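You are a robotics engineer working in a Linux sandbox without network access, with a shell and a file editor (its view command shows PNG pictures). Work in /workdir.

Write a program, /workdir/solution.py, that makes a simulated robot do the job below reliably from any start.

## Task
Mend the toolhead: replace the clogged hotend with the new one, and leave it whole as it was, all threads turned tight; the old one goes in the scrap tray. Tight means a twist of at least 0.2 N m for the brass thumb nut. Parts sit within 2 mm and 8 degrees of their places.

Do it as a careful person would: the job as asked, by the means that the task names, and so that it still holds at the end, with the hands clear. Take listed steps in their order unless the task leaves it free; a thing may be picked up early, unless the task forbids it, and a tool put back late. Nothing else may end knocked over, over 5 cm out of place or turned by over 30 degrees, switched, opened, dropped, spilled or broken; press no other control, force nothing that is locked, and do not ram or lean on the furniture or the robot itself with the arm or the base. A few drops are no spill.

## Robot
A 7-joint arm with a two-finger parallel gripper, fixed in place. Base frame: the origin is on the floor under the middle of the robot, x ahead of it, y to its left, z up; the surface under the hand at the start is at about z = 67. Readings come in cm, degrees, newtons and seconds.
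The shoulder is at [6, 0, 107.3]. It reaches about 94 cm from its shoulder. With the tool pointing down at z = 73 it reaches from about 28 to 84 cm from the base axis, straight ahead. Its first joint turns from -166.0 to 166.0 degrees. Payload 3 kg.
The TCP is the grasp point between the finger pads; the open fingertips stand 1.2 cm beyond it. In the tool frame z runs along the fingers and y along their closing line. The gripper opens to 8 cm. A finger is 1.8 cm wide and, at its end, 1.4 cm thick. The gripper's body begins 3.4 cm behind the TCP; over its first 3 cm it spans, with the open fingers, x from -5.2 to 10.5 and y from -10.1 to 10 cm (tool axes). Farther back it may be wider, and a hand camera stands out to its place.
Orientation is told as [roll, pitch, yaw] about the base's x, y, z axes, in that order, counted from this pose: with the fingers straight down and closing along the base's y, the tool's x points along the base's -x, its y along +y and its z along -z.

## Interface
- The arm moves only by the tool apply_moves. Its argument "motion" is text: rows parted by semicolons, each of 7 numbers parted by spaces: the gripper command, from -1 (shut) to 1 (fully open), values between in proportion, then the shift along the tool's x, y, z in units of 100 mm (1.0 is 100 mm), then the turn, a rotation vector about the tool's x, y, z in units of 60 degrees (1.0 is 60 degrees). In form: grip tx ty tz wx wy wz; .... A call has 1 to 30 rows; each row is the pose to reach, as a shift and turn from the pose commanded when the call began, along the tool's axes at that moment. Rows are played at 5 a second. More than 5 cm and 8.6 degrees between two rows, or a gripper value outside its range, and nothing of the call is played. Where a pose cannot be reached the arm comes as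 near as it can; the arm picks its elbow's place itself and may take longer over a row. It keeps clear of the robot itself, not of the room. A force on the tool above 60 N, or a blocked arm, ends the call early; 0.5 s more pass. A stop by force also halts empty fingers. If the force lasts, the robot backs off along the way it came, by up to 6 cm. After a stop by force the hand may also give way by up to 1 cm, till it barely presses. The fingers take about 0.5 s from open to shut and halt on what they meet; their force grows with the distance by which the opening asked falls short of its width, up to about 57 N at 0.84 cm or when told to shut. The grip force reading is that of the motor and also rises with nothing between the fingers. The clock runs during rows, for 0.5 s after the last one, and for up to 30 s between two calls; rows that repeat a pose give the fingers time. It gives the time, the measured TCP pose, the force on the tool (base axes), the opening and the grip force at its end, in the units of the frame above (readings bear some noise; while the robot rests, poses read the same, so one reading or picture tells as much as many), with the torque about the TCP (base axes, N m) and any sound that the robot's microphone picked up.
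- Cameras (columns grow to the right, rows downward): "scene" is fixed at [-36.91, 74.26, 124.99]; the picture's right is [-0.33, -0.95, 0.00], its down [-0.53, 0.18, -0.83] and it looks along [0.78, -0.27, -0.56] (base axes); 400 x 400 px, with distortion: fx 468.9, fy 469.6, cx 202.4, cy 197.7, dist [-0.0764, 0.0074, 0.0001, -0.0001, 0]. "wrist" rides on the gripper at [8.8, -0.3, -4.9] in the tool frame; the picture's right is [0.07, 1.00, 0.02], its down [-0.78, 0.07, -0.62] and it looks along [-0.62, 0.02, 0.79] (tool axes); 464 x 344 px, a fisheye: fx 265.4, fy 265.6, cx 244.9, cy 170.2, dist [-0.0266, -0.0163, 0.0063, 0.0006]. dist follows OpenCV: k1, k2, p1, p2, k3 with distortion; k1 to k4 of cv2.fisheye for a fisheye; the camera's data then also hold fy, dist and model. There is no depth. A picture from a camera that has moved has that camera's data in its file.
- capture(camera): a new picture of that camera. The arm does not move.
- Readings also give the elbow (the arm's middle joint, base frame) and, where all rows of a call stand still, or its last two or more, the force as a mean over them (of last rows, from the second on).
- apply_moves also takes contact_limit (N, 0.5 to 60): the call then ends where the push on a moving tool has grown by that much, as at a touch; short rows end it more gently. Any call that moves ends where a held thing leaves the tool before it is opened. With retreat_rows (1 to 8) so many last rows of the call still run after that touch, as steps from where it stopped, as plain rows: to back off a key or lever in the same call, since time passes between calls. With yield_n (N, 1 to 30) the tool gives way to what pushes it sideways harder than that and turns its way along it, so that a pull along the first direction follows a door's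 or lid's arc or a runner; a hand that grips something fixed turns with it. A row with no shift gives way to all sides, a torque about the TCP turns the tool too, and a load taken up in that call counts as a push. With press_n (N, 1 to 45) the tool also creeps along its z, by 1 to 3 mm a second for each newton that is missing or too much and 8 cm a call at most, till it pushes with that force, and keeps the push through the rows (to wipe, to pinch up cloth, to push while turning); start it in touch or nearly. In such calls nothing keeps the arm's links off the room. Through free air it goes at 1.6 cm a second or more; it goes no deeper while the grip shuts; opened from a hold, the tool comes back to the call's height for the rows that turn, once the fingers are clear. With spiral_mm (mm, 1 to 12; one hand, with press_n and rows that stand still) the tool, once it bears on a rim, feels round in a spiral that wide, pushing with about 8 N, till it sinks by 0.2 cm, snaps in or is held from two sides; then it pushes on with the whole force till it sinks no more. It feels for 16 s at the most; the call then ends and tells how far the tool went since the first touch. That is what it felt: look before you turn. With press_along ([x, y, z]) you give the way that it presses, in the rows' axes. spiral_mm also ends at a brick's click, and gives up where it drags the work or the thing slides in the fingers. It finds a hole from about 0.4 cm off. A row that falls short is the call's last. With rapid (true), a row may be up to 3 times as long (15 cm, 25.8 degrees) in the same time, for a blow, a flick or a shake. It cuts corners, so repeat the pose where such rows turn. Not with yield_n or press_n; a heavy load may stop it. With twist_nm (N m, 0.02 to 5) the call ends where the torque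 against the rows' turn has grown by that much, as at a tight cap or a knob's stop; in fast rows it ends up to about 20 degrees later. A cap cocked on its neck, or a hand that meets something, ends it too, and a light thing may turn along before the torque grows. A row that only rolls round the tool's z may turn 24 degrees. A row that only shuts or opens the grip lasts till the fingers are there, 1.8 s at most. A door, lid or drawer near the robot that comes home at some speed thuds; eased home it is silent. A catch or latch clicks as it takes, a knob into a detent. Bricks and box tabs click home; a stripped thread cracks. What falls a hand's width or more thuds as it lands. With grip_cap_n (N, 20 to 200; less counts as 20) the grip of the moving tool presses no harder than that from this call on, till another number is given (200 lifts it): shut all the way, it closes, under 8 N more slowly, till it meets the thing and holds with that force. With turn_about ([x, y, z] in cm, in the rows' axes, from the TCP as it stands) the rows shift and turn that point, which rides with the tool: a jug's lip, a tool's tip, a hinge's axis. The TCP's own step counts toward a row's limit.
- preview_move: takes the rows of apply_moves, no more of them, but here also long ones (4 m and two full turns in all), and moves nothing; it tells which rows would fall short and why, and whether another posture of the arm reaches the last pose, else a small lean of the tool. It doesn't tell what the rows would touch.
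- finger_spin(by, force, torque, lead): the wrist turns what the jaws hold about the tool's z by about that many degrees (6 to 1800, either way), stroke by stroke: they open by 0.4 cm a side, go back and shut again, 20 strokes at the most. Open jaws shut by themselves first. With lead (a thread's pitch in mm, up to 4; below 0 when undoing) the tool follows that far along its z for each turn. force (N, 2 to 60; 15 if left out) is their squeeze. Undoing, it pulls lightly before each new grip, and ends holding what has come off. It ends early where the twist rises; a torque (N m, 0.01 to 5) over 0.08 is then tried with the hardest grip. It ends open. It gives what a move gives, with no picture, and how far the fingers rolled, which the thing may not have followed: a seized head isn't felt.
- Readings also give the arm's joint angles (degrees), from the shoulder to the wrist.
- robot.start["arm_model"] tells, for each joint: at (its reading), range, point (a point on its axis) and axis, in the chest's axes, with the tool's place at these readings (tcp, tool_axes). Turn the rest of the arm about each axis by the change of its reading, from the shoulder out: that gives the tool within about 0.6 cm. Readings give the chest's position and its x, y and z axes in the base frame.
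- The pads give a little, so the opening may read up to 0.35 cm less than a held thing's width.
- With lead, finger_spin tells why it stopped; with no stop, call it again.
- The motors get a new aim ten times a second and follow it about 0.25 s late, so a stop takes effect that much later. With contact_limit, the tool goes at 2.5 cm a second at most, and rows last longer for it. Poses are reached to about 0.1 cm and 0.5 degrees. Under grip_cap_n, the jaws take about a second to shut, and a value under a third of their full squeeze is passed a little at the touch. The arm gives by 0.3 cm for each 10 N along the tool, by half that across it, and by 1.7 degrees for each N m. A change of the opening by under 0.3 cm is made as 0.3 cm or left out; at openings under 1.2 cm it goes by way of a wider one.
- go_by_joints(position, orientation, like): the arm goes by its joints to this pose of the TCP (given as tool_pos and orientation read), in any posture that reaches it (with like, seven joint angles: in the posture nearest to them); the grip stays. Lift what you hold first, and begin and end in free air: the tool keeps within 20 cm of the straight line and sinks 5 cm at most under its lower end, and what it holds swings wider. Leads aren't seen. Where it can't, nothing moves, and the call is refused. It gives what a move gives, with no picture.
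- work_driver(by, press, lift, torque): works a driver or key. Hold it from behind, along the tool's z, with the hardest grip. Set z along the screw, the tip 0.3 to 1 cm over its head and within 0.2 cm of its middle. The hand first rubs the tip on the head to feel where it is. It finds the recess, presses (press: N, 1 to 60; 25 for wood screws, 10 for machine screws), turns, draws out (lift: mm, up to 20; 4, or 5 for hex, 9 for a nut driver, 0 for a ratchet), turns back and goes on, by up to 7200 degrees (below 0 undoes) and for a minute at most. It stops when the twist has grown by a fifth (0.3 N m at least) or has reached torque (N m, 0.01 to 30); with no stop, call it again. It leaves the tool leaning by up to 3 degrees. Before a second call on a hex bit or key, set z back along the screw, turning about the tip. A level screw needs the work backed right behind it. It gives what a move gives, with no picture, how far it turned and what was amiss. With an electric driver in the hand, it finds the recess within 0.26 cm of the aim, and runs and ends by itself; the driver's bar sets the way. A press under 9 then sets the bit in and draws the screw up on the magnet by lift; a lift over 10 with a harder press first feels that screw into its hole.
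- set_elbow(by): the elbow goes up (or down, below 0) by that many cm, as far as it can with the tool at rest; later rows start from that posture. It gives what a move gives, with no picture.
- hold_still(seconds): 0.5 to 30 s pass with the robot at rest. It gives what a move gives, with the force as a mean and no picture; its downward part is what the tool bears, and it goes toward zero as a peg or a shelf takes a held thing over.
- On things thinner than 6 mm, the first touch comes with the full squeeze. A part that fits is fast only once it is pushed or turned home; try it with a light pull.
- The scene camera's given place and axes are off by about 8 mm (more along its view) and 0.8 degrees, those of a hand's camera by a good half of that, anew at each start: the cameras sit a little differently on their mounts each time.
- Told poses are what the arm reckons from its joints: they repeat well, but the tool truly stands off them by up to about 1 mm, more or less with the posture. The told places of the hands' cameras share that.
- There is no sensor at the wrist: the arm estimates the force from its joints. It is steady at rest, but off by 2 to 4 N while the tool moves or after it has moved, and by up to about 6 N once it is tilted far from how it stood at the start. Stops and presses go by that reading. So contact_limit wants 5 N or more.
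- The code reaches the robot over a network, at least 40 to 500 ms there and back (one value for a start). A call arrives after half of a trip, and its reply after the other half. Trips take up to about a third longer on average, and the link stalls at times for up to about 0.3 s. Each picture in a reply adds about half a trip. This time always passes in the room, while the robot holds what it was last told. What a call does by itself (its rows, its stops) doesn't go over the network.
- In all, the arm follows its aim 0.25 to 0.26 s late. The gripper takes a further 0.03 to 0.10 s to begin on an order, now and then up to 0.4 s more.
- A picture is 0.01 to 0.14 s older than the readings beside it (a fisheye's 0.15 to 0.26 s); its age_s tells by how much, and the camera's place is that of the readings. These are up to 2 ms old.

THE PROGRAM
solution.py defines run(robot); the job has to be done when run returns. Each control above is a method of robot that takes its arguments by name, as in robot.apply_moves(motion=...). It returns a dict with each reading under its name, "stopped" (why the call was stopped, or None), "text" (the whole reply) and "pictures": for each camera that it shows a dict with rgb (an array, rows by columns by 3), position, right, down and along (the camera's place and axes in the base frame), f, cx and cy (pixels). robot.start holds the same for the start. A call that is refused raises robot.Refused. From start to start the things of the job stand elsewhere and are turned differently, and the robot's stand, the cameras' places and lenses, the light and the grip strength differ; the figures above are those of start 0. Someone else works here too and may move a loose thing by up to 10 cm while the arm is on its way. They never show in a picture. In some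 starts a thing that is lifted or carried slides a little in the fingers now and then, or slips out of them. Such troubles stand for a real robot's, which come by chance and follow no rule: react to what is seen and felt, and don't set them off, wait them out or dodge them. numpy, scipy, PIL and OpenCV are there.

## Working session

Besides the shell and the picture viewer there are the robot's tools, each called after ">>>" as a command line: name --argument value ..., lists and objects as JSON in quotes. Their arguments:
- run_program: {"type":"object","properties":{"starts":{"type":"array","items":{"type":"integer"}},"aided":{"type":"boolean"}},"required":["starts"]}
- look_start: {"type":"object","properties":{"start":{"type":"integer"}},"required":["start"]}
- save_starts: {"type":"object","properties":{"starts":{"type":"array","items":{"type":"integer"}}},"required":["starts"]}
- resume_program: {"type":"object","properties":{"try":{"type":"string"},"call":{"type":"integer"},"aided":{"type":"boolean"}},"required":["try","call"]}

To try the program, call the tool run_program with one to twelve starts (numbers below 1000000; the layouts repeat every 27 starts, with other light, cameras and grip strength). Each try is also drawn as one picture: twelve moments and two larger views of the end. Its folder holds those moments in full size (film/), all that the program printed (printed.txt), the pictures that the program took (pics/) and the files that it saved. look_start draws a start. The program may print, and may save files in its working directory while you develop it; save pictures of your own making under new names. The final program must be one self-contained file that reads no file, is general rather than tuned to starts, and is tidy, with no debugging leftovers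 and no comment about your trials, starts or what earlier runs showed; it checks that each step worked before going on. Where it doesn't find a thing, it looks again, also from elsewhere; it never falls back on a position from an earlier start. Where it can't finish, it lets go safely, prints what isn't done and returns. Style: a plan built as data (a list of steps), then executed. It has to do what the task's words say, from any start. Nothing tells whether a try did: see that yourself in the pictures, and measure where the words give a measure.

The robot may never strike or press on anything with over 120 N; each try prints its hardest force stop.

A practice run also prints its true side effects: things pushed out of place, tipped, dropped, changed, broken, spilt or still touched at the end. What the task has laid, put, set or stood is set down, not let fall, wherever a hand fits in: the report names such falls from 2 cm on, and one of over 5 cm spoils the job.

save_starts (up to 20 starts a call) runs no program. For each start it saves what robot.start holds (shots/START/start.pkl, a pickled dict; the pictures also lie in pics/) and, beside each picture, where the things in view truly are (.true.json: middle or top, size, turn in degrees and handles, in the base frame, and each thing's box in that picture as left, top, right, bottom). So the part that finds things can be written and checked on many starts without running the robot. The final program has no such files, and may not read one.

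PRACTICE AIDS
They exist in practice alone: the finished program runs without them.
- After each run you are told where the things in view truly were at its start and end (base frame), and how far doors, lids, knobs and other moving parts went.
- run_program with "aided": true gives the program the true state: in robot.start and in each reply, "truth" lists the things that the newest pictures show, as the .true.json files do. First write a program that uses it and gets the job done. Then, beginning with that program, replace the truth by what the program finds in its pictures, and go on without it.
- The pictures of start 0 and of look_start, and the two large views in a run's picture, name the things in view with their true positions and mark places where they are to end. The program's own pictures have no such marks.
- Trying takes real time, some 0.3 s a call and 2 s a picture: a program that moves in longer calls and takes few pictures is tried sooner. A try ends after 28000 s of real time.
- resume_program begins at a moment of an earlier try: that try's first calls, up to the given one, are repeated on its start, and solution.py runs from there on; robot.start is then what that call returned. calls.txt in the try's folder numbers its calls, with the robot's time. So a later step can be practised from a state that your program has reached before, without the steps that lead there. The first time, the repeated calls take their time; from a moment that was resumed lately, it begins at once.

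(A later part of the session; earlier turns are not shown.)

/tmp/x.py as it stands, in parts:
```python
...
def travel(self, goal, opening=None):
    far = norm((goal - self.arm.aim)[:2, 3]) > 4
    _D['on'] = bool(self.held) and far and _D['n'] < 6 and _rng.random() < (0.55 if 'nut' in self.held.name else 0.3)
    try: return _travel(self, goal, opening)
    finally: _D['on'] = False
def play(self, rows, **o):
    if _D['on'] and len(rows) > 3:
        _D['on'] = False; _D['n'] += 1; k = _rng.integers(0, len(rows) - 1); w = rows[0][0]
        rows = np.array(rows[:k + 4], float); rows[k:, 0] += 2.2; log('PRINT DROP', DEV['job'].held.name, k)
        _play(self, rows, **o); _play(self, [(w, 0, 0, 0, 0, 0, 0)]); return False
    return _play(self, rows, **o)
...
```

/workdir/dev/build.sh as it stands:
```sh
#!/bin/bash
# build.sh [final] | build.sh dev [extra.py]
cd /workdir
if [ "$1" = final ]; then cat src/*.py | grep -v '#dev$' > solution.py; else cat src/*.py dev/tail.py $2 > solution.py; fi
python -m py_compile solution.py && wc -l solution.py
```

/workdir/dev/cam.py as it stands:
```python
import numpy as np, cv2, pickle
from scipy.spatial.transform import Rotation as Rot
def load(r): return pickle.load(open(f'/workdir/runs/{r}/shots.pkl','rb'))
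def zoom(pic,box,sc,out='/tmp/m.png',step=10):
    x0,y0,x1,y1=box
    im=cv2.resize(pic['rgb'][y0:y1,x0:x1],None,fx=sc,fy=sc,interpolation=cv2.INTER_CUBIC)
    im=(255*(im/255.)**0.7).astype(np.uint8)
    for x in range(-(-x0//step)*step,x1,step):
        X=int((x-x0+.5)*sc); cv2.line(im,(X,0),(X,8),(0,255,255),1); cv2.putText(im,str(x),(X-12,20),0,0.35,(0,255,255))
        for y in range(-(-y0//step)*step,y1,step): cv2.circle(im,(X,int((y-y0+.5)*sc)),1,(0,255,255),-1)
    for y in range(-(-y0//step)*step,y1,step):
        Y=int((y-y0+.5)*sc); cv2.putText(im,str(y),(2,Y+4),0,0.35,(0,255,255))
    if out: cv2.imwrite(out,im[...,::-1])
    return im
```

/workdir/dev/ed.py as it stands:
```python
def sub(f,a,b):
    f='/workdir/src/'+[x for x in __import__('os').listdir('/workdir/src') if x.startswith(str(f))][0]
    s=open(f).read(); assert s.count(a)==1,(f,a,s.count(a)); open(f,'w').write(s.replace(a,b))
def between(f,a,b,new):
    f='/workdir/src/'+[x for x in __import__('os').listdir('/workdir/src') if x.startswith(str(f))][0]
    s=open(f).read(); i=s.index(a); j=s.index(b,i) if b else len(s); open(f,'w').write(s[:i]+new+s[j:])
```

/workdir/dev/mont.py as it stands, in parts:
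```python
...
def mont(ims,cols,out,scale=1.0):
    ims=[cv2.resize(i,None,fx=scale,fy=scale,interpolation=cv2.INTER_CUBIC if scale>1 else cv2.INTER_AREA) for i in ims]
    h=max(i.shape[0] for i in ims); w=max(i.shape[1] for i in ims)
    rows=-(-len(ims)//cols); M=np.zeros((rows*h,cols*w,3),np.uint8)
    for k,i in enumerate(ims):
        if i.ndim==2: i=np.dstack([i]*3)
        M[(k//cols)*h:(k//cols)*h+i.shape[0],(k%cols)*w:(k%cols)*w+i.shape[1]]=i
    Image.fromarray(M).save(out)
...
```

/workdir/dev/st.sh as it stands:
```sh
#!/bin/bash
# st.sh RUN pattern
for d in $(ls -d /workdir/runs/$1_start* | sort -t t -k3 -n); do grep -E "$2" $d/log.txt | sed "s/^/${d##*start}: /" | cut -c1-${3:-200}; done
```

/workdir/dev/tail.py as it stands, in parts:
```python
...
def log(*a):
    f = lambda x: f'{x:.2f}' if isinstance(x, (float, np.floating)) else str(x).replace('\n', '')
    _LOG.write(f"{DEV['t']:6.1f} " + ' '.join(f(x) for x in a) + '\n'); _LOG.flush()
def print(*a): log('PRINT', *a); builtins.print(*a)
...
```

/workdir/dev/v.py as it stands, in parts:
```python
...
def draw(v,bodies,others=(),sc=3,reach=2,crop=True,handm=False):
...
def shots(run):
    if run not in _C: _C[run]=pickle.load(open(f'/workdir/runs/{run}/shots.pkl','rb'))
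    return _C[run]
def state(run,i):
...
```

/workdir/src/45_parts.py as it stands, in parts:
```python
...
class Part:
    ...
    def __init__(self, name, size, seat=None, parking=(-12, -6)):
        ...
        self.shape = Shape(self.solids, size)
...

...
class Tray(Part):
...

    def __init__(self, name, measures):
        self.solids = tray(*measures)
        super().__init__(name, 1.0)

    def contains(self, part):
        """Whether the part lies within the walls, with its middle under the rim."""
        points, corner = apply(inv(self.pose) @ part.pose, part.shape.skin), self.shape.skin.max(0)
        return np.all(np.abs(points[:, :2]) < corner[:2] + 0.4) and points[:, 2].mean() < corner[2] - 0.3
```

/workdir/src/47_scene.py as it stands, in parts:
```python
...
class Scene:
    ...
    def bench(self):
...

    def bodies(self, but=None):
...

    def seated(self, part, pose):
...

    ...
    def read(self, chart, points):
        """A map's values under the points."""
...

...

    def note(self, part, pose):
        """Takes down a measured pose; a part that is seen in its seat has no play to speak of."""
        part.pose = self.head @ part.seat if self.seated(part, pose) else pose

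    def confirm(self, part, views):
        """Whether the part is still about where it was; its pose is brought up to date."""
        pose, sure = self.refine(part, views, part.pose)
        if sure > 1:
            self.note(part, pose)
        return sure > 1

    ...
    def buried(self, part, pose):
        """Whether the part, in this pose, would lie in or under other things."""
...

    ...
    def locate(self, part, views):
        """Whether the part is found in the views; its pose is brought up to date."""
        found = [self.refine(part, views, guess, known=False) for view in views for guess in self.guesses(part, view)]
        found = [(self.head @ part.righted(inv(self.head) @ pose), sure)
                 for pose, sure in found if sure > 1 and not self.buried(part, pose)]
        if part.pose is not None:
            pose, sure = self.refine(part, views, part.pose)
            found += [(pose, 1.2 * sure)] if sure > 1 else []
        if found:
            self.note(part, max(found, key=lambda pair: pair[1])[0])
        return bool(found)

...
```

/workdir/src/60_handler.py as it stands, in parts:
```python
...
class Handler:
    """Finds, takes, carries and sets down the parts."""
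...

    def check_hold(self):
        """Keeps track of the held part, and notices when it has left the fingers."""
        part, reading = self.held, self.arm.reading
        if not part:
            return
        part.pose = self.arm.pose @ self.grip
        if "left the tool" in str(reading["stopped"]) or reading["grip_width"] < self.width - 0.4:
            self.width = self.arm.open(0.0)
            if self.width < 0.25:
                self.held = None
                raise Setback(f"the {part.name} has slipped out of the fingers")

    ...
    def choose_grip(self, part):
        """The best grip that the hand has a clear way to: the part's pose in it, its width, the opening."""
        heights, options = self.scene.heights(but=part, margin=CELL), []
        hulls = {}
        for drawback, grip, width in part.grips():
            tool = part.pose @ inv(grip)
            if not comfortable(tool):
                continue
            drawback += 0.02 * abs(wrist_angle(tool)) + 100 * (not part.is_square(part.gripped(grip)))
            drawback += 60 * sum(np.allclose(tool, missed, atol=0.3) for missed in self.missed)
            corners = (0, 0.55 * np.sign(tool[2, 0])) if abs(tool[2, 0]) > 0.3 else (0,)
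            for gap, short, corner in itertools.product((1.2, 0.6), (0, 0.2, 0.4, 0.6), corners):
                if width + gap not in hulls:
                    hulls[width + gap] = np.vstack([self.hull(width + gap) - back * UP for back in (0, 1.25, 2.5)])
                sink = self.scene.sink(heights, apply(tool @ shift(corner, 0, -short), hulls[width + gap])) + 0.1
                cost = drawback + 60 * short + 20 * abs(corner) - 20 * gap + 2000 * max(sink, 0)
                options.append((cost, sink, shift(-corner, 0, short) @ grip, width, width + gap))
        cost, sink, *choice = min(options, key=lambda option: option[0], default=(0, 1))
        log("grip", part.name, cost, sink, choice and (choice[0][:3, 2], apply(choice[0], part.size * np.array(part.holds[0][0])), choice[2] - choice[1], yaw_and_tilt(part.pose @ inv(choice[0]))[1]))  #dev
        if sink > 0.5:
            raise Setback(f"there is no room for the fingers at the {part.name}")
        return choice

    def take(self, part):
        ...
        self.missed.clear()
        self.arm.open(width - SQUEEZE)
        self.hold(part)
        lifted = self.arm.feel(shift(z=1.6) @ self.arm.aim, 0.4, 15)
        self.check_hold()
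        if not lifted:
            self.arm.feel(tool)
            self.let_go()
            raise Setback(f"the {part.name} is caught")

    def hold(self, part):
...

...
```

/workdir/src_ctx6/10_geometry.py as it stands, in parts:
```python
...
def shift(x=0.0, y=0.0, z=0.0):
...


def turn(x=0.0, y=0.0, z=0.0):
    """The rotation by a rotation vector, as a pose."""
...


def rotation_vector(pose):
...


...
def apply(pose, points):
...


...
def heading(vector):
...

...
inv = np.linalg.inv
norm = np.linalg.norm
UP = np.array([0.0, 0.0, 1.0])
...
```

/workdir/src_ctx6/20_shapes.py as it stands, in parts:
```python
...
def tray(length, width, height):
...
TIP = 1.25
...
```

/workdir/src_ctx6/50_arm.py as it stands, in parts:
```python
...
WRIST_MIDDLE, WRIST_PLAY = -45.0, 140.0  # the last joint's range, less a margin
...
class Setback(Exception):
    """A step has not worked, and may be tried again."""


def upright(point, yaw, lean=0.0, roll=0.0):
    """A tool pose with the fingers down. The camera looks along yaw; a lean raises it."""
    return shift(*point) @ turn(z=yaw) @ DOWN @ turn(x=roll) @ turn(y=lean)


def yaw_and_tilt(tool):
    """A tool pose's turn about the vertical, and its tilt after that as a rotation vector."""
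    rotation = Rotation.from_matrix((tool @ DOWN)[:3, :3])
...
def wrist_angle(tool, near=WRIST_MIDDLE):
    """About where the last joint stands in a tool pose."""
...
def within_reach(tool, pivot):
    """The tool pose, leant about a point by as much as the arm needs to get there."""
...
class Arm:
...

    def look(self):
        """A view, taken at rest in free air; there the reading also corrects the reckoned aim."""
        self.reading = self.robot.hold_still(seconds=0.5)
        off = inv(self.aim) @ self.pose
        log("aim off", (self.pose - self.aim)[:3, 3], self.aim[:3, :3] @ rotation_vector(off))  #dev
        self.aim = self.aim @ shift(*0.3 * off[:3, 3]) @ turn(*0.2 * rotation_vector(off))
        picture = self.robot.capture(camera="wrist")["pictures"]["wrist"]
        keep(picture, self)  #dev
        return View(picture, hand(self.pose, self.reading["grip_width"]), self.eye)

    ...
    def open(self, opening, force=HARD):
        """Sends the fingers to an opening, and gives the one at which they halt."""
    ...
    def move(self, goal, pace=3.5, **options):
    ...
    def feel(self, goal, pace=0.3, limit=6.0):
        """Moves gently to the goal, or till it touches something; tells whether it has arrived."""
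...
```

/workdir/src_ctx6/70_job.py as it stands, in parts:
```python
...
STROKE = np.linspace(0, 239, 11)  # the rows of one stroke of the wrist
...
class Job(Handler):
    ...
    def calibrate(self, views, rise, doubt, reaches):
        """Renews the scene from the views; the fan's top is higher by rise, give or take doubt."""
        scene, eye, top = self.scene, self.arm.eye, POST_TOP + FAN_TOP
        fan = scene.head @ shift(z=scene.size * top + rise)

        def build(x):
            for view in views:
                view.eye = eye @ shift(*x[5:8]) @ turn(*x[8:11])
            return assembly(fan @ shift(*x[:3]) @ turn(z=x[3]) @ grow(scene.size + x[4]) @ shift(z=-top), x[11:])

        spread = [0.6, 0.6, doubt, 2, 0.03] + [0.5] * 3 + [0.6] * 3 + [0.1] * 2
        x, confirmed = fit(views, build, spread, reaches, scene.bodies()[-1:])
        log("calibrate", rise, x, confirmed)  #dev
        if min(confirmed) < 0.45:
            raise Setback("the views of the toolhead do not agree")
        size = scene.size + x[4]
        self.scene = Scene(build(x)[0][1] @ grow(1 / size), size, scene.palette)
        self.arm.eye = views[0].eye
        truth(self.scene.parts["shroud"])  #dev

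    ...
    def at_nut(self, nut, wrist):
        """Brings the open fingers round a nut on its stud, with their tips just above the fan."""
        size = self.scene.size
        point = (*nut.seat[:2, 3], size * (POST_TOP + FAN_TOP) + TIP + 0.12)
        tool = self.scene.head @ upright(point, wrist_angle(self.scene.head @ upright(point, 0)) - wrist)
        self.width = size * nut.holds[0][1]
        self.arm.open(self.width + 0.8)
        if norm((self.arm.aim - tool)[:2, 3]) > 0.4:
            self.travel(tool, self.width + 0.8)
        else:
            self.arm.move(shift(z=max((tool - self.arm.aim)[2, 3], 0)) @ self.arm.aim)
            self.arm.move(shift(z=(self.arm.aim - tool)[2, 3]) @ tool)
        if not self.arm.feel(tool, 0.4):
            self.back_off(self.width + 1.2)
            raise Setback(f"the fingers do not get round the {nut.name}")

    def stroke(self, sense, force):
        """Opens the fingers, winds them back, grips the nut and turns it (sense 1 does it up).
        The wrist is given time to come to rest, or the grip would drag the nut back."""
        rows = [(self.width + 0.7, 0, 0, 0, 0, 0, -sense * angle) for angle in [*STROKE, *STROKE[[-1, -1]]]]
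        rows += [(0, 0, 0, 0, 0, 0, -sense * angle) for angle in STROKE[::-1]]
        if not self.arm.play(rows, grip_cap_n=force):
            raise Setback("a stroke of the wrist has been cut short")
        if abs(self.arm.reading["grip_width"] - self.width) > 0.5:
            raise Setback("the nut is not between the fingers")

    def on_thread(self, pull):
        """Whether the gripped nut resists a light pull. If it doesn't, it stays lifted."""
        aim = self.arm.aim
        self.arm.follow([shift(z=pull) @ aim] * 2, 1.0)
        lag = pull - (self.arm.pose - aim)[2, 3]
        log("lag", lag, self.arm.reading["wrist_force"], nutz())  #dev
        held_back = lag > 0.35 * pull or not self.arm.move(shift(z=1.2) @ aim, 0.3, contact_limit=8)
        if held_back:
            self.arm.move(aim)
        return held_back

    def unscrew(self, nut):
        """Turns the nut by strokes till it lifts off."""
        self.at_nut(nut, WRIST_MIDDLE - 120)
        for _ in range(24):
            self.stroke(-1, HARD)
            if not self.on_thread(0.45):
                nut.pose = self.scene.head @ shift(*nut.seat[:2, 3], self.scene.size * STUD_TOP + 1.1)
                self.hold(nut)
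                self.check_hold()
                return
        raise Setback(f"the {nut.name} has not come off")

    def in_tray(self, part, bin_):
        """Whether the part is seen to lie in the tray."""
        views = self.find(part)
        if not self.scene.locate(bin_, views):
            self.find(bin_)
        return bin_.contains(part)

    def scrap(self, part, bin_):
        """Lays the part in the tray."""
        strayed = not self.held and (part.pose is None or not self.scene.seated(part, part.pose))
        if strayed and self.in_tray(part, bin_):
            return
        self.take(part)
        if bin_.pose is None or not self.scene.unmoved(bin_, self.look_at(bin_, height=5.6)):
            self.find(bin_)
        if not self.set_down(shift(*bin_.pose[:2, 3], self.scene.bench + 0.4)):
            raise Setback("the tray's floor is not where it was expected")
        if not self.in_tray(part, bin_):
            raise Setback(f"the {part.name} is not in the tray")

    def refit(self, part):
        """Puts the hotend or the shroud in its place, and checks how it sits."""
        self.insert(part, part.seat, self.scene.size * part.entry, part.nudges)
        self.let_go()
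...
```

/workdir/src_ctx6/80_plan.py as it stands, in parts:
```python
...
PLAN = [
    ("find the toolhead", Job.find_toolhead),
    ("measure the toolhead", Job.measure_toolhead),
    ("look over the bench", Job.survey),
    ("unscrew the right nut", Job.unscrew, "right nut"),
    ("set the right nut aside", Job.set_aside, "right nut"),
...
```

View /tmp/m.png

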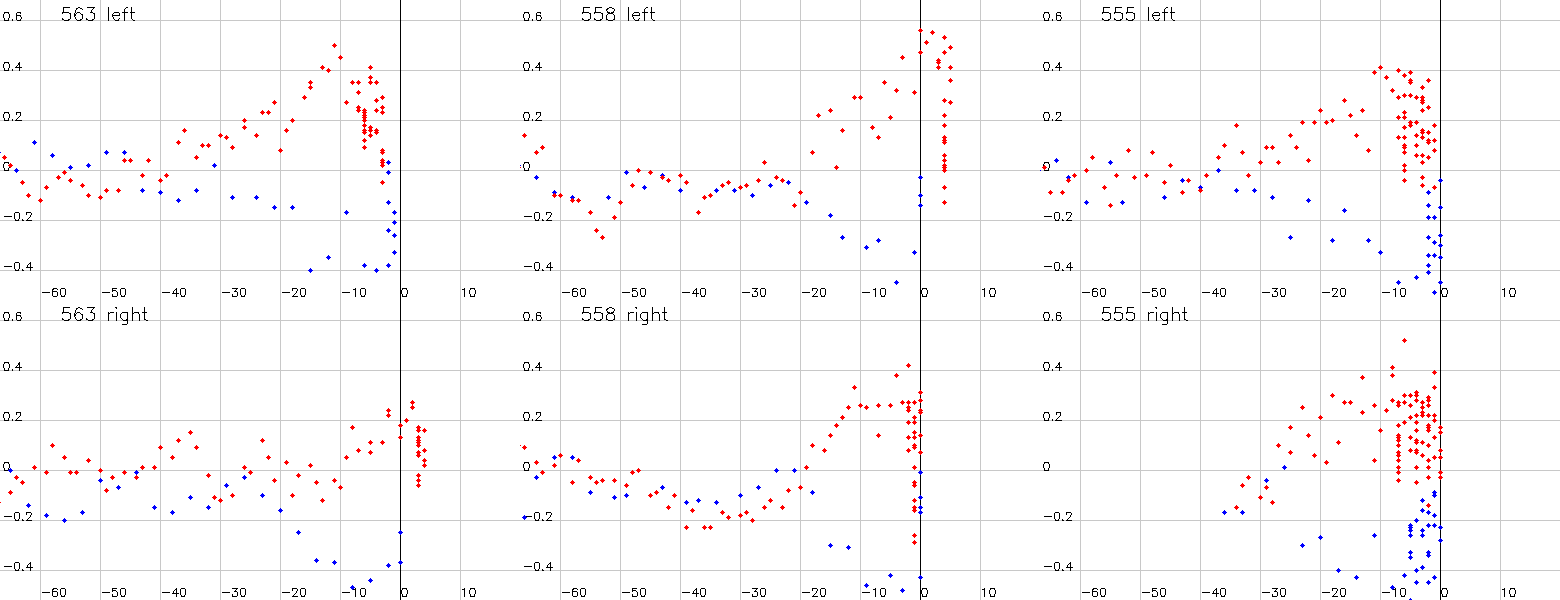

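```bash
cd /workdir && sed -n '/===== tighten the left/,/cut short/p' runs/035_start555/log.txt | grep -v " stroke " | head -24 | cut -c1-150; dev/st.sh 034 "calibrate [0-9-]" 400 | sed 's/np.float64//g' | awk '{printf "%s %s %s | ", $1,$3,$4; if (NR%2==0) print ""}' | head -12; cat > /tmp/a.py <<'E'
exec(open('/workdir/dev/v.py').read())
S=shots('035_start24'); n=len(S)
v,sc=state('035_start24',n-1)
a=draw(v,[(sc.parts[k].shape,sc.parts[k].pose) for k in ('clogged hotend','scrap tray')],sc.bodies()[:1],sc=2,crop=False)
S=shots('035_start563'); print([p['tag'] for p in S[:12]])
b=cv2.resize(S[5]['rgb'],None,fx=2,fy=2)
mont([a,b],2,'/tmp/m.png')
E
python /tmp/a.py; grep -E " grip |  est clog" runs/035_start24/log.txt | tail -3 | cut -c1-220
```

```text
 628.3 ===== tighten the left nut
 630.0     . 372 apply [-0.05  4.44  6.24] -46.5 [ 0.1 -0. ] F [-0.4, 0.4, -0.2] T 0.08 w 2.89 0.10 [78 60 -6 77  7 43 71]  
 630.7     . 373 apply [-0.02  4.33  6.08] -46.5 [ 0.1 -0. ] F [-0.3, 0.2, -0.8] T 0.13 w 2.89 0.00 [78 60 -6 78  7 43 71]  
 631.5     . 374 apply [-0.01  4.46  6.05] -46.5 [0.1 0.1] F [-1.0, -0.4, -1.2] T 0.00 w 2.89 0.10 [78 60 -6 77  7 43 71]  
 632.2     . 375 apply [-0.    4.46  6.06] -46.5 [ 0.1 -0. ] F [-1.0, -0.3, -1.2] T 0.00 w 2.89 0.00 [78 60 -6 77  7 43 71]  
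 633.2     . 376 apply [-0.03  4.48  6.06] -46.5 [ 0.1 -0. ] F [-0.1, -0.5, -0.3] T 0.25 w 3.69 0.00 [78 60 -6 77  7 43 71]  
 634.2     . 377 hold_ [-0.03  4.49  6.06] -46.5 [ 0.1 -0. ] F [-0.1, -0.4, -0.2] T 0.27 w 3.68 0.00 [78 60 -6 77  7 43 71]  
 634.2 aim off [-0.02 -0.02 -0.1 ] [0.1  0.1  0.28]
 634.2 shot 51
 634.2 gap left nut 0.47 0.87 [(71.4, -15.0), (70.9, 76.0)]
 640.8     . 379 apply [-0.07  4.48  6.  ] -46.9 [0.2 0.1] F [-1.5, -2.5, -0.8] T 0.18 w 2.12 18.80 [78 60 -5 77  7 43 72]  
 646.6     . 380 apply [-0.06  4.46  6.03] -47.0 [0. 0.] F [-2.4, -3.2, -0.1] T 0.14 w 2.13 18.20 [78 60 -5 77  6 43 72]  
 653.6     . 381 apply [-0.11  4.51  6.01] -47.0 [-0.1  0.1] F [-3.3, -5.2, -0.5] T 0.10 w 2.13 18.50 [78 60 -5 77  6 44 72]  
 655.7     . 382 apply [-0.32  4.71  6.06] 13.8 [-0.3  0.8] F [0.0, 0.3, 0.1] T 0.10 w 2.83 0.00 [70 60  6 77 -8 45 19] stopped in row 5: the force on
 655.7 ===== tighten the left nut
 656.5     . 383 apply [-0.31  4.74  6.04] 13.7 [-0.2  0.8] F [0.3, 0.0, 0.7] T 0.08 w 2.83 0.80 [70 60  6 77 -8 45 19]  stops so far: 1, the hardest 
 657.2     . 384 apply [-0.31  4.72  6.14] 13.7 [-0.2  0.8] F [-0.1, 0.3, -0.4] T 0.10 w 2.83 0.10 [70 60  6 77 -8 45 19]  stops so far: 1, the hardes
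 659.4     . 385 apply [-0.01  4.53  6.16] -47.3 [ 0.2 -0.2] F [0.0, 0.5, 0.7] T 0.01 w 2.83 0.10 [78 60 -4 77  5 43 73]  stops so far: 1, the hardest
 660.1     . 386 apply [-0.01  4.51  6.16] -47.1 [ 0.1 -0.1] F [-0.2, 0.5, 0.5] T 0.00 w 2.83 0.20 [78 60 -4 77  5 43 72]  stops so far: 1, the hardes
 661.1     . 387 apply [0.   4.5  6.15] -47.1 [ 0.1 -0.1] F [-0.2, 0.4, 0.5] T 0.00 w 3.73 0.10 [78 60 -4 77  5 43 72]  stops so far: 1, the hardest a
 662.1     . 388 hold_ [-0.01  4.51  6.15] -47.1 [ 0.1 -0.1] F [-0.1, 0.4, 0.6] T 0.01 w 3.73 0.00 [78 60 -4 77  5 43 72]  stops so far: 1, the hardes
 662.1 aim off [-0.02  0.01 -0.01] [ 0.2  -0.   -0.32]
 662.1 shot 52
 662.1 gap left nut 0.26 0.82 [(71.2, -18.0), (71.0, 76.0)]
552: calibrate 0.00 | 552: calibrate 0.08 | 
553: calibrate 0.00 | 553: calibrate -0.01 | 
554: calibrate 0.00 | 554: calibrate 0.04 | 
555: calibrate 0.00 | 555: calibrate 0.02 | 
556: calibrate 0.00 | 556: calibrate -0.00 | 
557: calibrate 0.00 | 557: calibrate 0.05 | 
558: calibrate 0.00 | 558: calibrate -0.00 | 
559: calibrate 0.00 | 559: calibrate 0.02 | 
560: calibrate 0.00 | 560: calibrate 0.02 | 
561: calibrate 0.00 | 561: calibrate 0.07 | 
562: calibrate 0.00 | 562: calibrate 0.04 | 
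563: calibrate 0.00 | 563: calibrate 0.21 | 
['5.2', '9.4', '12.6', '16.0', '19.4', '23.1', '25.5', '28.1', '32.6', '36.4', '53.0', '56.4']
 737.0   est clogged hotend [ 3.46 10.17  0.8 ] true [2.51 9.51 1.1 ] err [ 0.94  0.66 -0.3 ] dyaw -174.55 tilt 8.05 [75.4, 77.7]
 750.0   est clogged hotend [2.69 9.11 0.54] true [2.51 9.51 1.1 ] err [ 0.18 -0.4  -0.56] dyaw 172.42 tilt 4.53 [75.4, 77.7]
 750.0 grip clogged hotend 3619.03 1.68 (array([ 0.  ,  0.09, -1.  ]), array([-2.32, -0.  ,  1.85]), np.float64(0.6000000000000001), array([1.58, 6.55, 0.  ]))
```

View /tmp/m.png

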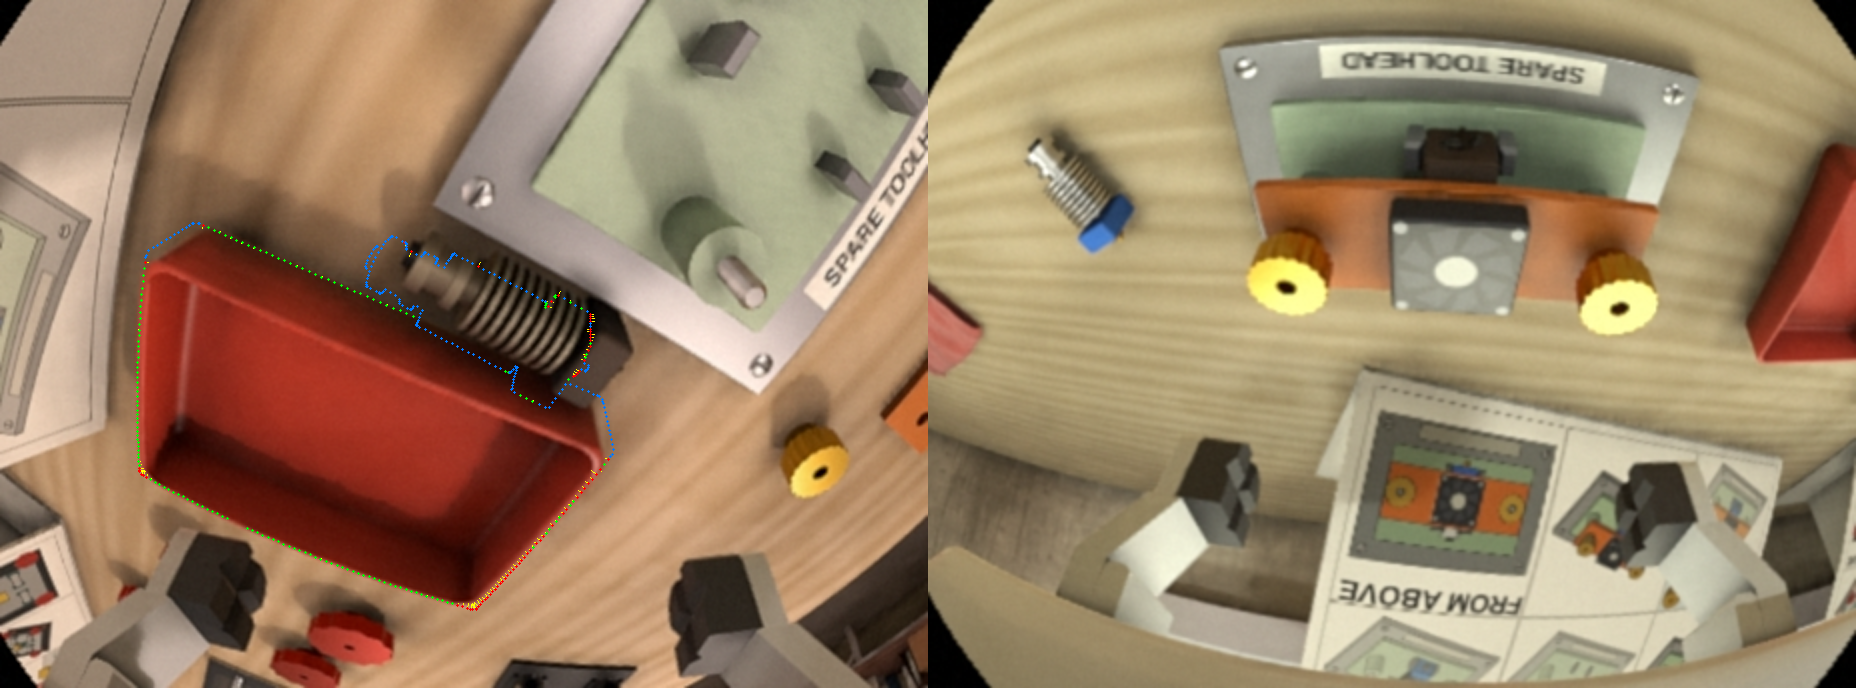

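```bash
cd /workdir && python - <<'E'
import glob,re,numpy as np
np.set_printoptions(precision=2,suppress=True,linewidth=200)
G=[];A=[]
for d in sorted(glob.glob('runs/03[345]_start*')):
    L=open(d+'/log.txt').read().split('\n')
    for i,l in enumerate(L):
        if 'aim off' in l:
            v=np.array(re.findall(r'\[(.*?)\]',l)[0].split(),float); A.append(v)
            if ' gap ' in L[i+2]: G.append(v)
for X in (A,G):
    X=np.array(X); print(len(X)); print(np.percentile(X,[0,1,5,25,50,75,95,99,100],axis=0).T)
E
sed -n '/===== start the left/,/===== tighten the left/p' runs/035_start555/log.txt | tail -22 | cut -c1-260
```

```text
2519
[[-0.15 -0.08 -0.05 -0.02  0.    0.02  0.05  0.09  0.16]
 [-0.14 -0.08 -0.05 -0.02  0.    0.02  0.05  0.08  0.15]
 [-0.13 -0.08 -0.06 -0.03  0.    0.02  0.05  0.08  0.21]]
119
[[-0.13 -0.08 -0.05 -0.02  0.    0.03  0.07  0.11  0.14]
 [-0.08 -0.08 -0.04 -0.02  0.    0.02  0.04  0.07  0.1 ]
 [-0.12 -0.1  -0.09 -0.03 -0.01  0.01  0.04  0.05  0.06]]
 608.2   est left nut [-12.83   6.04   2.44] true [-12.81   6.06   2.52] err [-0.02 -0.02 -0.08] dyaw -76.30 tilt 0.89 [68.7, 70.4]
 612.3     . 360 apply [-0.06  4.49  7.2 ] 134.8 [ 0.1 -0.3] F [-0.8, 0.6, -1.1] T 0.26 w 2.09 47.60 [ 54  62  26  77 -32  48 -91]  
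 613.0     . 361 apply [-0.03  4.53  7.2 ] 134.8 [ 0.1 -0.3] F [-0.5, 0.3, -0.4] T 0.20 w 2.09 47.40 [ 54  62  26  77 -32  48 -91]  
 614.1     . 362 hold_ [-0.01  4.57  7.18] 134.8 [ 0.1 -0.3] F [-0.6, 0.3, -0.4] T 0.20 w 2.09 47.20 [ 54  62  26  77 -32  48 -91]  
 614.1 aim off [-0.04  0.03 -0.03] [ 0.13 -0.19 -0.17]
 614.1 shot 50
 614.1 in_hand left nut [ 0.08  0.02 -0.06 -0.05 -0.09  0.  ] 0.76 2.72
 614.1 in_hand left nut [ 0.06 -0.01  0.    0.02  2.92  0.01] 0.47 2.72
 614.1   est left nut [0.05 4.49 6.09] true [0.04 4.57 6.12] err [ 0.02 -0.08 -0.03] dyaw -76.20 tilt 0.27 [72.3, 74.1]
 614.1 head_in [-0.06 -0.    0.02 -0.01  0.01 -0.05] 0.73
 615.7     . 364 apply [-0.13  4.59  6.89] 134.8 [-0.1  0.1] F [0.5, 0.4, 0.1] T 0.15 w 2.09 47.90 [ 55  63  26  76 -32  48 -91]  
 616.6     . 365 apply [-0.1   4.59  6.68] 134.8 [-0.1  0.1] F [0.2, 0.3, 0.0] T 0.36 w 2.09 47.10 [ 55  63  26  76 -32  48 -91]  
 618.1     . 366 apply [-0.1   4.51  6.28] 134.8 [-0.1  0.1] F [-1.1, -1.7, 2.9] T 0.17 w 2.09 47.70 [ 55  64  26  76 -32  48 -91]  
 618.1 insert left nut (0, 0) [ 0.01 -0.06 -0.08]
 618.1   est left nut [-0.05  4.42  5.19] true [-0.04  4.5   5.22] err [-0.01 -0.07 -0.03] dyaw -76.20 tilt 0.25 [71.4, 73.1]
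 624.7     . 367 apply [-0.05  4.44  6.24] -46.5 [ 0.1 -0. ] F [-1.8, 0.4, 4.7] T 0.08 w 2.09 47.00 [78 60 -6 78  7 43 71]  
 625.4     . 368 apply [-0.05  4.44  6.24] -46.5 [ 0.1 -0. ] F [-1.7, 0.4, 4.8] T 0.08 w 2.09 46.90 [78 60 -6 78  7 43 71]  
 626.4     . 369 apply [-0.05  4.44  6.24] -46.5 [ 0.1 -0. ] F [-0.7, 4.8, -2.7] T 0.10 w 2.09 46.80 [78 59 -6 78  7 43 71]  
 626.4 lag 0.13 [-0.7, 4.8, -2.7] [(71.4, -15.0), (71.0, 76.0)]
 627.5     . 370 apply [-0.05  4.44  6.24] -46.5 [ 0.1 -0. ] F [-0.2, 1.1, -0.7] T 0.09 w 2.09 47.60 [78 60 -6 77  7 43 71] stopped in row 3: the force on the tool changed by as much as was asked; the commanded pose now lies on the row's line, as far along as 
 628.3     . 371 apply [-0.05  4.44  6.24] -46.5 [ 0.1 -0. ] F [-2.1, 1.0, 4.9] T 0.08 w 2.09 47.30 [78 60 -6 78  7 43 71]  
 628.3 ===== tighten the left nut
```

```bash
cd /workdir && python - <<'E'
exec(open('dev/ed.py').read())
# aim correction
between(50,"    def look(self):","        picture = self.robot.capture",'''    def correct_aim(self, share):
        """Brings the reckoned aim nearer to the reading, which has to be taken in free air."""
        off = inv(self.aim) @ self.pose
        log("aim off", (self.pose - self.aim)[:3, 3], self.aim[:3, :3] @ rotation_vector(off))  #dev
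        self.aim = self.aim @ shift(*share * off[:3, 3]) @ turn(*0.2 * rotation_vector(off))

    def look(self):
        """A view from the hand's camera, taken at rest."""
        self.reading = self.robot.hold_still(seconds=0.5)
        self.correct_aim(0.3)
''')
sub(50,'''    """A step has not worked, and may be tried again."""
''','''    """A step has not worked, and may be tried again."""


class Cramped(Setback):
    """The fingers have no room at a part."""


class Caught(Setback):
    """A part does not come away."""
''')
sub(70,'''            raise Setback(f"the fingers do not get round the {nut.name}")
''','''            raise Setback(f"the fingers do not get round the {nut.name}")
        self.arm.correct_aim(0.7)
        self.arm.move(tool)
''')
between(70,"    def stroke(self, sense, force):","        if not self.arm.play(rows, grip_cap_n",'''    def stroke(self, sense, force):
        """Opens the fingers, winds them back a little higher, grips the nut and turns it (sense 1
        does it up). The wrist is given time to come to rest, or the grip would drag the nut back."""
        back = [(0, 0), *((-0.15, angle) for angle in STROKE), (0, STROKE[-1]), (0, STROKE[-1])]
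        rows = [(self.width + 0.7, 0, 0, z, 0, 0, -sense * angle) for z, angle in back]
        rows += [(0, 0, 0, 0, 0, 0, -sense * angle) for angle in STROKE[::-1]]
''')
between(70,"        held_back = lag > 0.35","    def unscrew",'''        lifted = lag < 0.35 * pull and self.arm.move(shift(z=1.2) @ aim, 0.3, contact_limit=8)
        if lifted or self.emptied():
            return False
        self.arm.move(aim)
        return True

''')
sub(70,"""                self.hold(nut)
                self.check_hold()
                return
        raise Setback(f"the {nut.name} has not come off")
""",'''                self.hold(nut)
                return
        raise Setback(f"the {nut.name} has not come off")

    def make_room(self, part, bin_):
        """Pushes the tray, from within, off a part that lies against it."""
        push = None if bin_.pose is None else bin_.push_from(part)
        if push is not None:
            tool = max((bin_.pose @ upright((0, 0, 1 + TIP), heading(push) + yaw) for yaw in (0, 180)),
                       key=lambda tool: -abs(wrist_angle(tool) - WRIST_MIDDLE))
            start, end = (within_reach(pose, apply(pose, TIP * UP))
                          for pose in (tool, shift(*bin_.pose[:3, :3] @ push) @ tool))
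            self.travel(shift(z=2.5) @ start, 1.5)
            if self.arm.feel(start):
                self.arm.feel(end, 0.4, 12)

    def take(self, part):
        """Picks the part up, also if it has fallen against the tray or back onto its thread."""
        try:
            super().take(part)
        except Cramped:
            self.make_room(part, self.scene.parts["scrap tray"])
            raise
        except Caught:
            if not isinstance(part, Nut) or norm((part.pose - self.scene.head @ part.seat)[:2, 3]) > 0.6:
                raise
            self.unscrew(part)
''')
sub(70,"""            tool = max((bin_.pose @ upright((0, 0, 1 + TIP), heading(push) + yaw) for yaw in (0, 180)),
                       key=lambda tool: -abs(wrist_angle(tool) - WRIST_MIDDLE))""","""            tool = min((bin_.pose @ upright((0, 0, 1 + TIP), heading(push) + yaw) for yaw in (0, 180)),
                       key=lambda pose: abs(wrist_angle(pose) - WRIST_MIDDLE))""")
sub(60,'raise Setback(f"there is no room for the fingers at the','raise Cramped(f"there is no room for the fingers at the')
sub(60,'raise Setback(f"the {part.name} is caught")','raise Caught(f"the {part.name} is caught")')
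between(60,"    def check_hold(self):","            self.width = self.arm.open(0.0)",'''    def emptied(self):
        """Whether the fingers seem to have lost what they held."""
        reading = self.arm.reading
        return "left the tool" in str(reading["stopped"]) or reading["grip_width"] < max(self.width - 0.4, 0.25)

    def check_hold(self):
        """Keeps track of the held part, and notices when it has left the fingers."""
        part = self.held
        if not part:
            return
        part.pose = self.arm.pose @ self.grip
        if self.emptied():
''')
sub(70,"if min(confirmed) < 0.45:","if sorted(confirmed)[2] < 0.5:")
between(45,"    def __init__(self, name, measures):",None,'''    def __init__(self, name, measures):
        self.solids = tray(*measures)
        super().__init__(name, 1.0)
        self.corner = self.shape.skin.max(0)

    def contains(self, part):
        """Whether the part lies within the walls, with its middle under the rim."""
        points = apply(inv(self.pose) @ part.pose, part.shape.skin)
        return np.all(np.abs(points[:, :2]) < self.corner[:2] + 0.4) and points[:, 2].mean() < self.corner[2] - 0.3

    def push_from(self, part):
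        """The way, from the tray's middle, by which the fingers push it a finger's breadth clear
        of the part, or None if that does not lie against it."""
        points = apply(inv(self.pose) @ part.pose, part.shape.skin)
        gaps = (np.abs(points) - self.corner)[:, :2]
        gap, axis = gaps.max(1).min(), np.argmax(gaps.mean(0))
        if not -1.2 < gap < 1.8:
            return None
        return -np.sign(points.mean(0)) * np.eye(3)[axis] * (self.corner + 1.2 - max(gap, 0))
''')
sub(47,"found += [(pose, 1.2 * sure)] if sure > 1 else []","found += [(pose, 1.2 * sure)] if sure > 1 and (self.seated(part, pose) or not self.buried(part, pose)) else []")
E
grep -n "Caught\|Cramped" src/*.py
```

```text
src/50_arm.py:15:class Cramped(Setback):
src/50_arm.py:19:class Caught(Setback):
src/60_handler.py:120:            raise Cramped(f"there is no room for the fingers at the {part.name}")
src/60_handler.py:155:            raise Caught(f"the {part.name} is caught")
src/70_job.py:155:        except Cramped:
src/70_job.py:158:        except Caught:
```

```bash
cd /workdir && python - <<'E'
exec(open('dev/ed.py').read())
sub(47,"if sure > 1 and (self.seated(part, pose) or not self.buried(part, pose)) else []","if sure > 1 else []")
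E
grep -E "shot|  est clog|PRINT" runs/035_start24/log.txt | sed -n '/slipped/,$p' | cut -c1-130 | awk '/shot/{printf "%s ", $3; next}{print}' | head -40; timeout 500 python dev/evaltriple.py '035'
```

```text
 371.4 PRINT put the clogged hotend in the scrap tray: the clogged hotend has slipped out of the fingers
23  375.9   est clogged hotend [2.64 9.32 0.86] true [2.51 9.51 1.1 ] err [ 0.13 -0.19 -0.24] dyaw 176.04 tilt 6.81 [75.4, 77.7]
24 25 26  389.2   est clogged hotend [2.75 9.11 0.67] true [2.51 9.51 1.1 ] err [ 0.24 -0.4  -0.44] dyaw 177.87 tilt 8.49 [75.4, 77.7]
27  405.4   est clogged hotend [ 2.25 10.09  2.21] true [2.51 9.51 1.1 ] err [-0.26  0.59  1.1 ] dyaw -169.58 tilt 4.15 [75.4, 77.7]
28 29 30  418.6   est clogged hotend [2.77 9.04 0.66] true [2.51 9.51 1.1 ] err [ 0.26 -0.46 -0.45] dyaw 176.29 tilt 8.46 [75.4, 77.7]
 418.6 PRINT put the clogged hotend in the scrap tray: there is no room for the fingers at the clogged hotend
31  431.6   est clogged hotend [ 2.43 10.02  1.95] true [2.51 9.51 1.1 ] err [-0.08  0.51  0.84] dyaw -174.03 tilt 15.47 [75.4, 77.7]
32 33 34  444.7   est clogged hotend [2.77 9.13 0.51] true [2.51 9.51 1.1 ] err [ 0.26 -0.38 -0.59] dyaw 174.56 tilt 3.17 [75.4, 77.7]
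35  460.8   est clogged hotend [2.72 9.09 0.51] true [2.51 9.51 1.1 ] err [ 0.21 -0.42 -0.6 ] dyaw 175.00 tilt 3.54 [75.4, 77.7]
 460.8 PRINT put the clogged hotend in the scrap tray: there is no room for the fingers at the clogged hotend
36  466.4   est clogged hotend [2.73 9.09 0.52] true [2.51 9.51 1.1 ] err [ 0.22 -0.42 -0.59] dyaw 175.31 tilt 3.85 [75.4, 77.7]
37  471.1   est clogged hotend [2.7  9.08 0.51] true [2.51 9.51 1.1 ] err [ 0.18 -0.43 -0.6 ] dyaw 174.53 tilt 3.57 [75.4, 77.7]
 471.1 PRINT put the clogged hotend in the scrap tray: there is no room for the fingers at the clogged hotend
38  476.8   est clogged hotend [ 2.31 10.01  2.13] true [2.51 9.51 1.1 ] err [-0.2   0.5   1.02] dyaw -173.92 tilt 13.83 [75.4, 77.7]
39 40 41  489.9   est clogged hotend [ 5.22 10.43  1.21] true [2.51 9.51 1.1 ] err [2.71 0.92 0.11] dyaw -170.20 tilt 6.82 [75.4, 77.7]
42  506.0   est clogged hotend [ 2.38 10.14  2.15] true [2.51 9.51 1.1 ] err [-0.13  0.64  1.04] dyaw -174.70 tilt 21.58 [75.4, 77.7]
43 44 45  518.9   est clogged hotend [2.57 9.21 0.92] true [2.51 9.51 1.1 ] err [ 0.06 -0.29 -0.18] dyaw 175.75 tilt 3.56 [75.4, 77.7]
46  529.6 PRINT put the clogged hotend in the scrap tray: there is no room for the fingers at the clogged hotend
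47  535.4   est clogged hotend [2.04 9.42 1.68] true [2.51 9.51 1.1 ] err [-0.48 -0.09  0.58] dyaw 172.00 tilt 34.58 [75.4, 77.7]
48 49 50  548.5   est clogged hotend [2.81 9.13 0.5 ] true [2.51 9.51 1.1 ] err [ 0.3  -0.38 -0.6 ] dyaw 174.65 tilt 3.51 [75.4, 77.7]
51  564.4   est clogged hotend [2.71 9.09 0.5 ] true [2.51 9.51 1.1 ] err [ 0.2  -0.42 -0.61] dyaw 174.32 tilt 3.20 [75.4, 77.7]
 564.4 PRINT put the clogged hotend in the scrap tray: there is no room for the fingers at the clogged hotend
52  569.9   est clogged hotend [2.72 9.08 0.48] true [2.51 9.51 1.1 ] err [ 0.2  -0.42 -0.63] dyaw 174.04 tilt 3.15 [75.4, 77.7]
53  574.7   est clogged hotend [ 3.32 10.16  0.72] true [2.51 9.51 1.1 ] err [ 0.81  0.66 -0.39] dyaw -174.71 tilt 8.11 [75.4, 77.7]
54 55 56  587.7   est clogged hotend [2.54 9.07 0.94] true [2.51 9.51 1.1 ] err [ 0.03 -0.44 -0.16] dyaw 175.76 tilt 15.63 [75.4, 77.7]
 587.7 PRINT put the clogged hotend in the scrap tray: there is no room for the fingers at the clogged hotend
57  599.9   est clogged hotend [ 2.45 10.07  1.28] true [2.51 9.51 1.1 ] err [-0.06  0.56  0.17] dyaw -171.89 tilt 26.21 [75.4, 77.7]
58 59 60  613.0   est clogged hotend [2.55 9.18 0.86] true [2.51 9.51 1.1 ] err [ 0.03 -0.32 -0.24] dyaw 175.10 tilt 5.32 [75.4, 77.7]
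61  629.1   est clogged hotend [2.19 9.51 2.18] true [2.51 9.51 1.1 ] err [-0.32  0.    1.07] dyaw 175.00 tilt 21.24 [75.4, 77.7]
62 63 64  642.0   est clogged hotend [2.56 9.17 0.85] true [2.51 9.51 1.1 ] err [ 0.05 -0.34 -0.26] dyaw 174.91 tilt 4.46 [75.4, 77.7]
 642.0 PRINT put the clogged hotend in the scrap tray: there is no room for the fingers at the clogged hotend
65  654.2   est clogged hotend [ 2.62 10.06  1.51] true [2.51 9.51 1.1 ] err [0.1  0.55 0.4 ] dyaw -174.37 tilt 10.01 [75.4, 77.7]
66 67 68  667.3   est clogged hotend [2.54 9.17 0.87] true [2.51 9.51 1.1 ] err [ 0.03 -0.34 -0.23] dyaw 175.25 tilt 4.76 [75.4, 77.7]
69  683.1   est clogged hotend [ 3.54 10.18  0.93] true [2.51 9.51 1.1 ] err [ 1.03  0.67 -0.18] dyaw -174.15 tilt 13.62 [75.4, 77.7]
70 71 72  696.2   est clogged hotend [2.55 9.11 0.85] true [2.51 9.51 1.1 ] err [ 0.03 -0.39 -0.25] dyaw 174.84 tilt 6.42 [75.4, 77.7]
 696.2 PRINT put the clogged hotend in the scrap tray: there is no room for the fingers at the clogged hotend
73  708.2   est clogged hotend [ 2.09 10.16  2.42] true [2.51 9.51 1.1 ] err [-0.42  0.65  1.31] dyaw -168.06 tilt 6.61 [75.4, 77.7]
74 75 76  721.3   est clogged hotend [2.8  9.14 0.51] true [2.51 9.51 1.1 ] err [ 0.29 -0.37 -0.59] dyaw 174.99 tilt 3.39 [75.4, 77.7]
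77  737.0   est clogged hotend [ 3.46 10.17  0.8 ] true [2.51 9.51 1.1 ] err [ 0.94  0.66 -0.3 ] dyaw -174.55 tilt 8.05 [75.4, 77.7]
78 79 80  750.0   est clogged hotend [2.69 9.11 0.54] true [2.51 9.51 1.1 ] err [ 0.18 -0.4  -0.56] dyaw 172.42 tilt 4.53 [75.4, 77.7]
shroud [0.06, 0.09, 0.07, 0.06, 0.08] 
   sure [2.3, 1.8, 2.0, 1.9, 1.7]
right nut [0.04, 0.08, 0.02, 0.07, 0.08, 0.06, 0.07, 0.05, 0.06, 0.38, 0.06, 0.03, 0.08] 
   sure [3.0, 3.1, 3.3, 3.3, 3.0, 2.2, 3.1, 2.9, 2.9, 1.7, 2.5, 2.8, 2.7]
left nut [0.17, 0.18, 0.22, 0.27, 0.22, 0.1, 0.08, 0.07, 0.06] 
   sure [2.4, 2.6, 2.3, 2.4, 2.9, 2.3, 2.8, 2.0, 3.2]
new hotend [0.26, 0.07] 
   sure [2.0, 1.7]
clogged hotend [0.13, 0.13, 0.05, 0.64, 0.69, 0.75, 2.86, 0.35, 0.77, 0.47, 0.41, 0.43, 0.41, 0.47, 0.76, 0.71, 0.07, 0.09, 2.06, 0.11] 
   sure [2.2, 2.0, 1.7, 1.0, 1.2, 1.2, 1.1, 0.6, 1.2, 0.7, 0.5, 0.8, 0.6, 0.6, 1.2, 1.0, 2.4, 1.6, 0.9, 2.5]
scrap tray [0.36, 0.14] 
   sure [1.8, 1.7]
035_start24 24 clogged hotend 0.64 [2.5 9.5 1.1] 1.0
035_start24 28 clogged hotend 0.69 [2.5 9.5 1.1] 1.2
035_start24 32 clogged hotend 0.75 [2.5 9.5 1.1] 1.2
035_start24 39 clogged hotend 2.86 [2.5 9.5 1.1] 1.1
035_start24 48 clogged hotend 0.77 [2.5 9.5 1.1] 1.2
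035_start24 54 clogged hotend 0.47 [2.5 9.5 1.1] 0.7
035_start24 70 clogged hotend 0.47 [2.5 9.5 1.1] 0.6
035_start24 74 clogged hotend 0.76 [2.5 9.5 1.1] 1.2
035_start24 78 clogged hotend 0.71 [2.5 9.5 1.1] 1.0
035_start8 37 clogged hotend 2.06 [2.  9.6 0.9] 0.9
```

```bash
cd /workdir && python - <<'E'
exec(open('dev/ed.py').read())
between(47,"    def note(self, part, pose):","    def confirm(",'''    def note(self, part, pose):
        """Takes down a measured pose; a part has no play in its seat, nor does it sink into the bench."""
        sunk = self.bench - 0.3 - apply(pose, part.shape.skin)[:, 2].min()
        part.pose = self.head @ part.seat if self.seated(part, pose) else shift(z=max(sunk, 0)) @ pose

''')
sub(45,"self.corner + 1.2 - max(gap, 0)","self.corner + 1.7 - max(gap, 0)")
E
cat > dev/x_target.py <<'E'

# dev: puts things in awkward places, to practise the recovery
_rng = np.random.default_rng(); _T = set()
def _once(k): return k not in _T and not _T.add(k)
def _drop(job):
    w = job.arm.opening; job.arm.open(job.width + 1.2); job.arm.move(shift(z=2.5) @ job.arm.aim); job.arm.open(w); log('PRINT DROP')
_aside, _set_down, _thread = Handler.set_aside, Handler.set_down, Job.on_thread
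def set_aside(self, part):
    if part.name == 'right nut' and _once('r'):
        self.arm.move(shift(z=-0.9) @ self.arm.aim); _drop(self)
    return _aside(self, part)
def on_thread(self, pull):
    r = _thread(self, pull)
    if not r and 'r' in _T and pull > 0.42 and self.scene.parts['right nut'].pose[2, 3] < self.scene.bench + 3 and _once('l'): _drop(self)
    return r
def set_down(self, place):
    part = self.held
    if part.name == 'clogged hotend' and _once('c'):
        bin_ = self.scene.parts['scrap tray']
        sides = [bin_.pose @ turn(z=90 * k) @ shift(_rng.uniform(-2, 2), bin_.corner[(k + 1) % 2] + 1.35, 3.6) for k in range(4)]
        sides.sort(key=lambda p: apply(inv(self.scene.head), p[:3, 3]) @ [_rng.choice([0.3, 2]) * 0 + 0.6, 1, 0])
        p = sides[_rng.integers(2)]
        tool = max((p @ turn(z=y) @ inv(self.grip) for y in (0, 180)), key=comfortable)
        self.travel(within_reach(tool, p[:3, 3])); _drop(self); self.check_hold()
    return _set_down(self, place)
Handler.set_aside, Handler.set_down, Job.on_thread = set_aside, set_down, on_thread
PLAN[4] = (PLAN[4][0], set_aside, 'right nut')
PLAN[9:] = []
E
dev/build.sh dev dev/x_target.py
```

```text
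1672 solution.py
```

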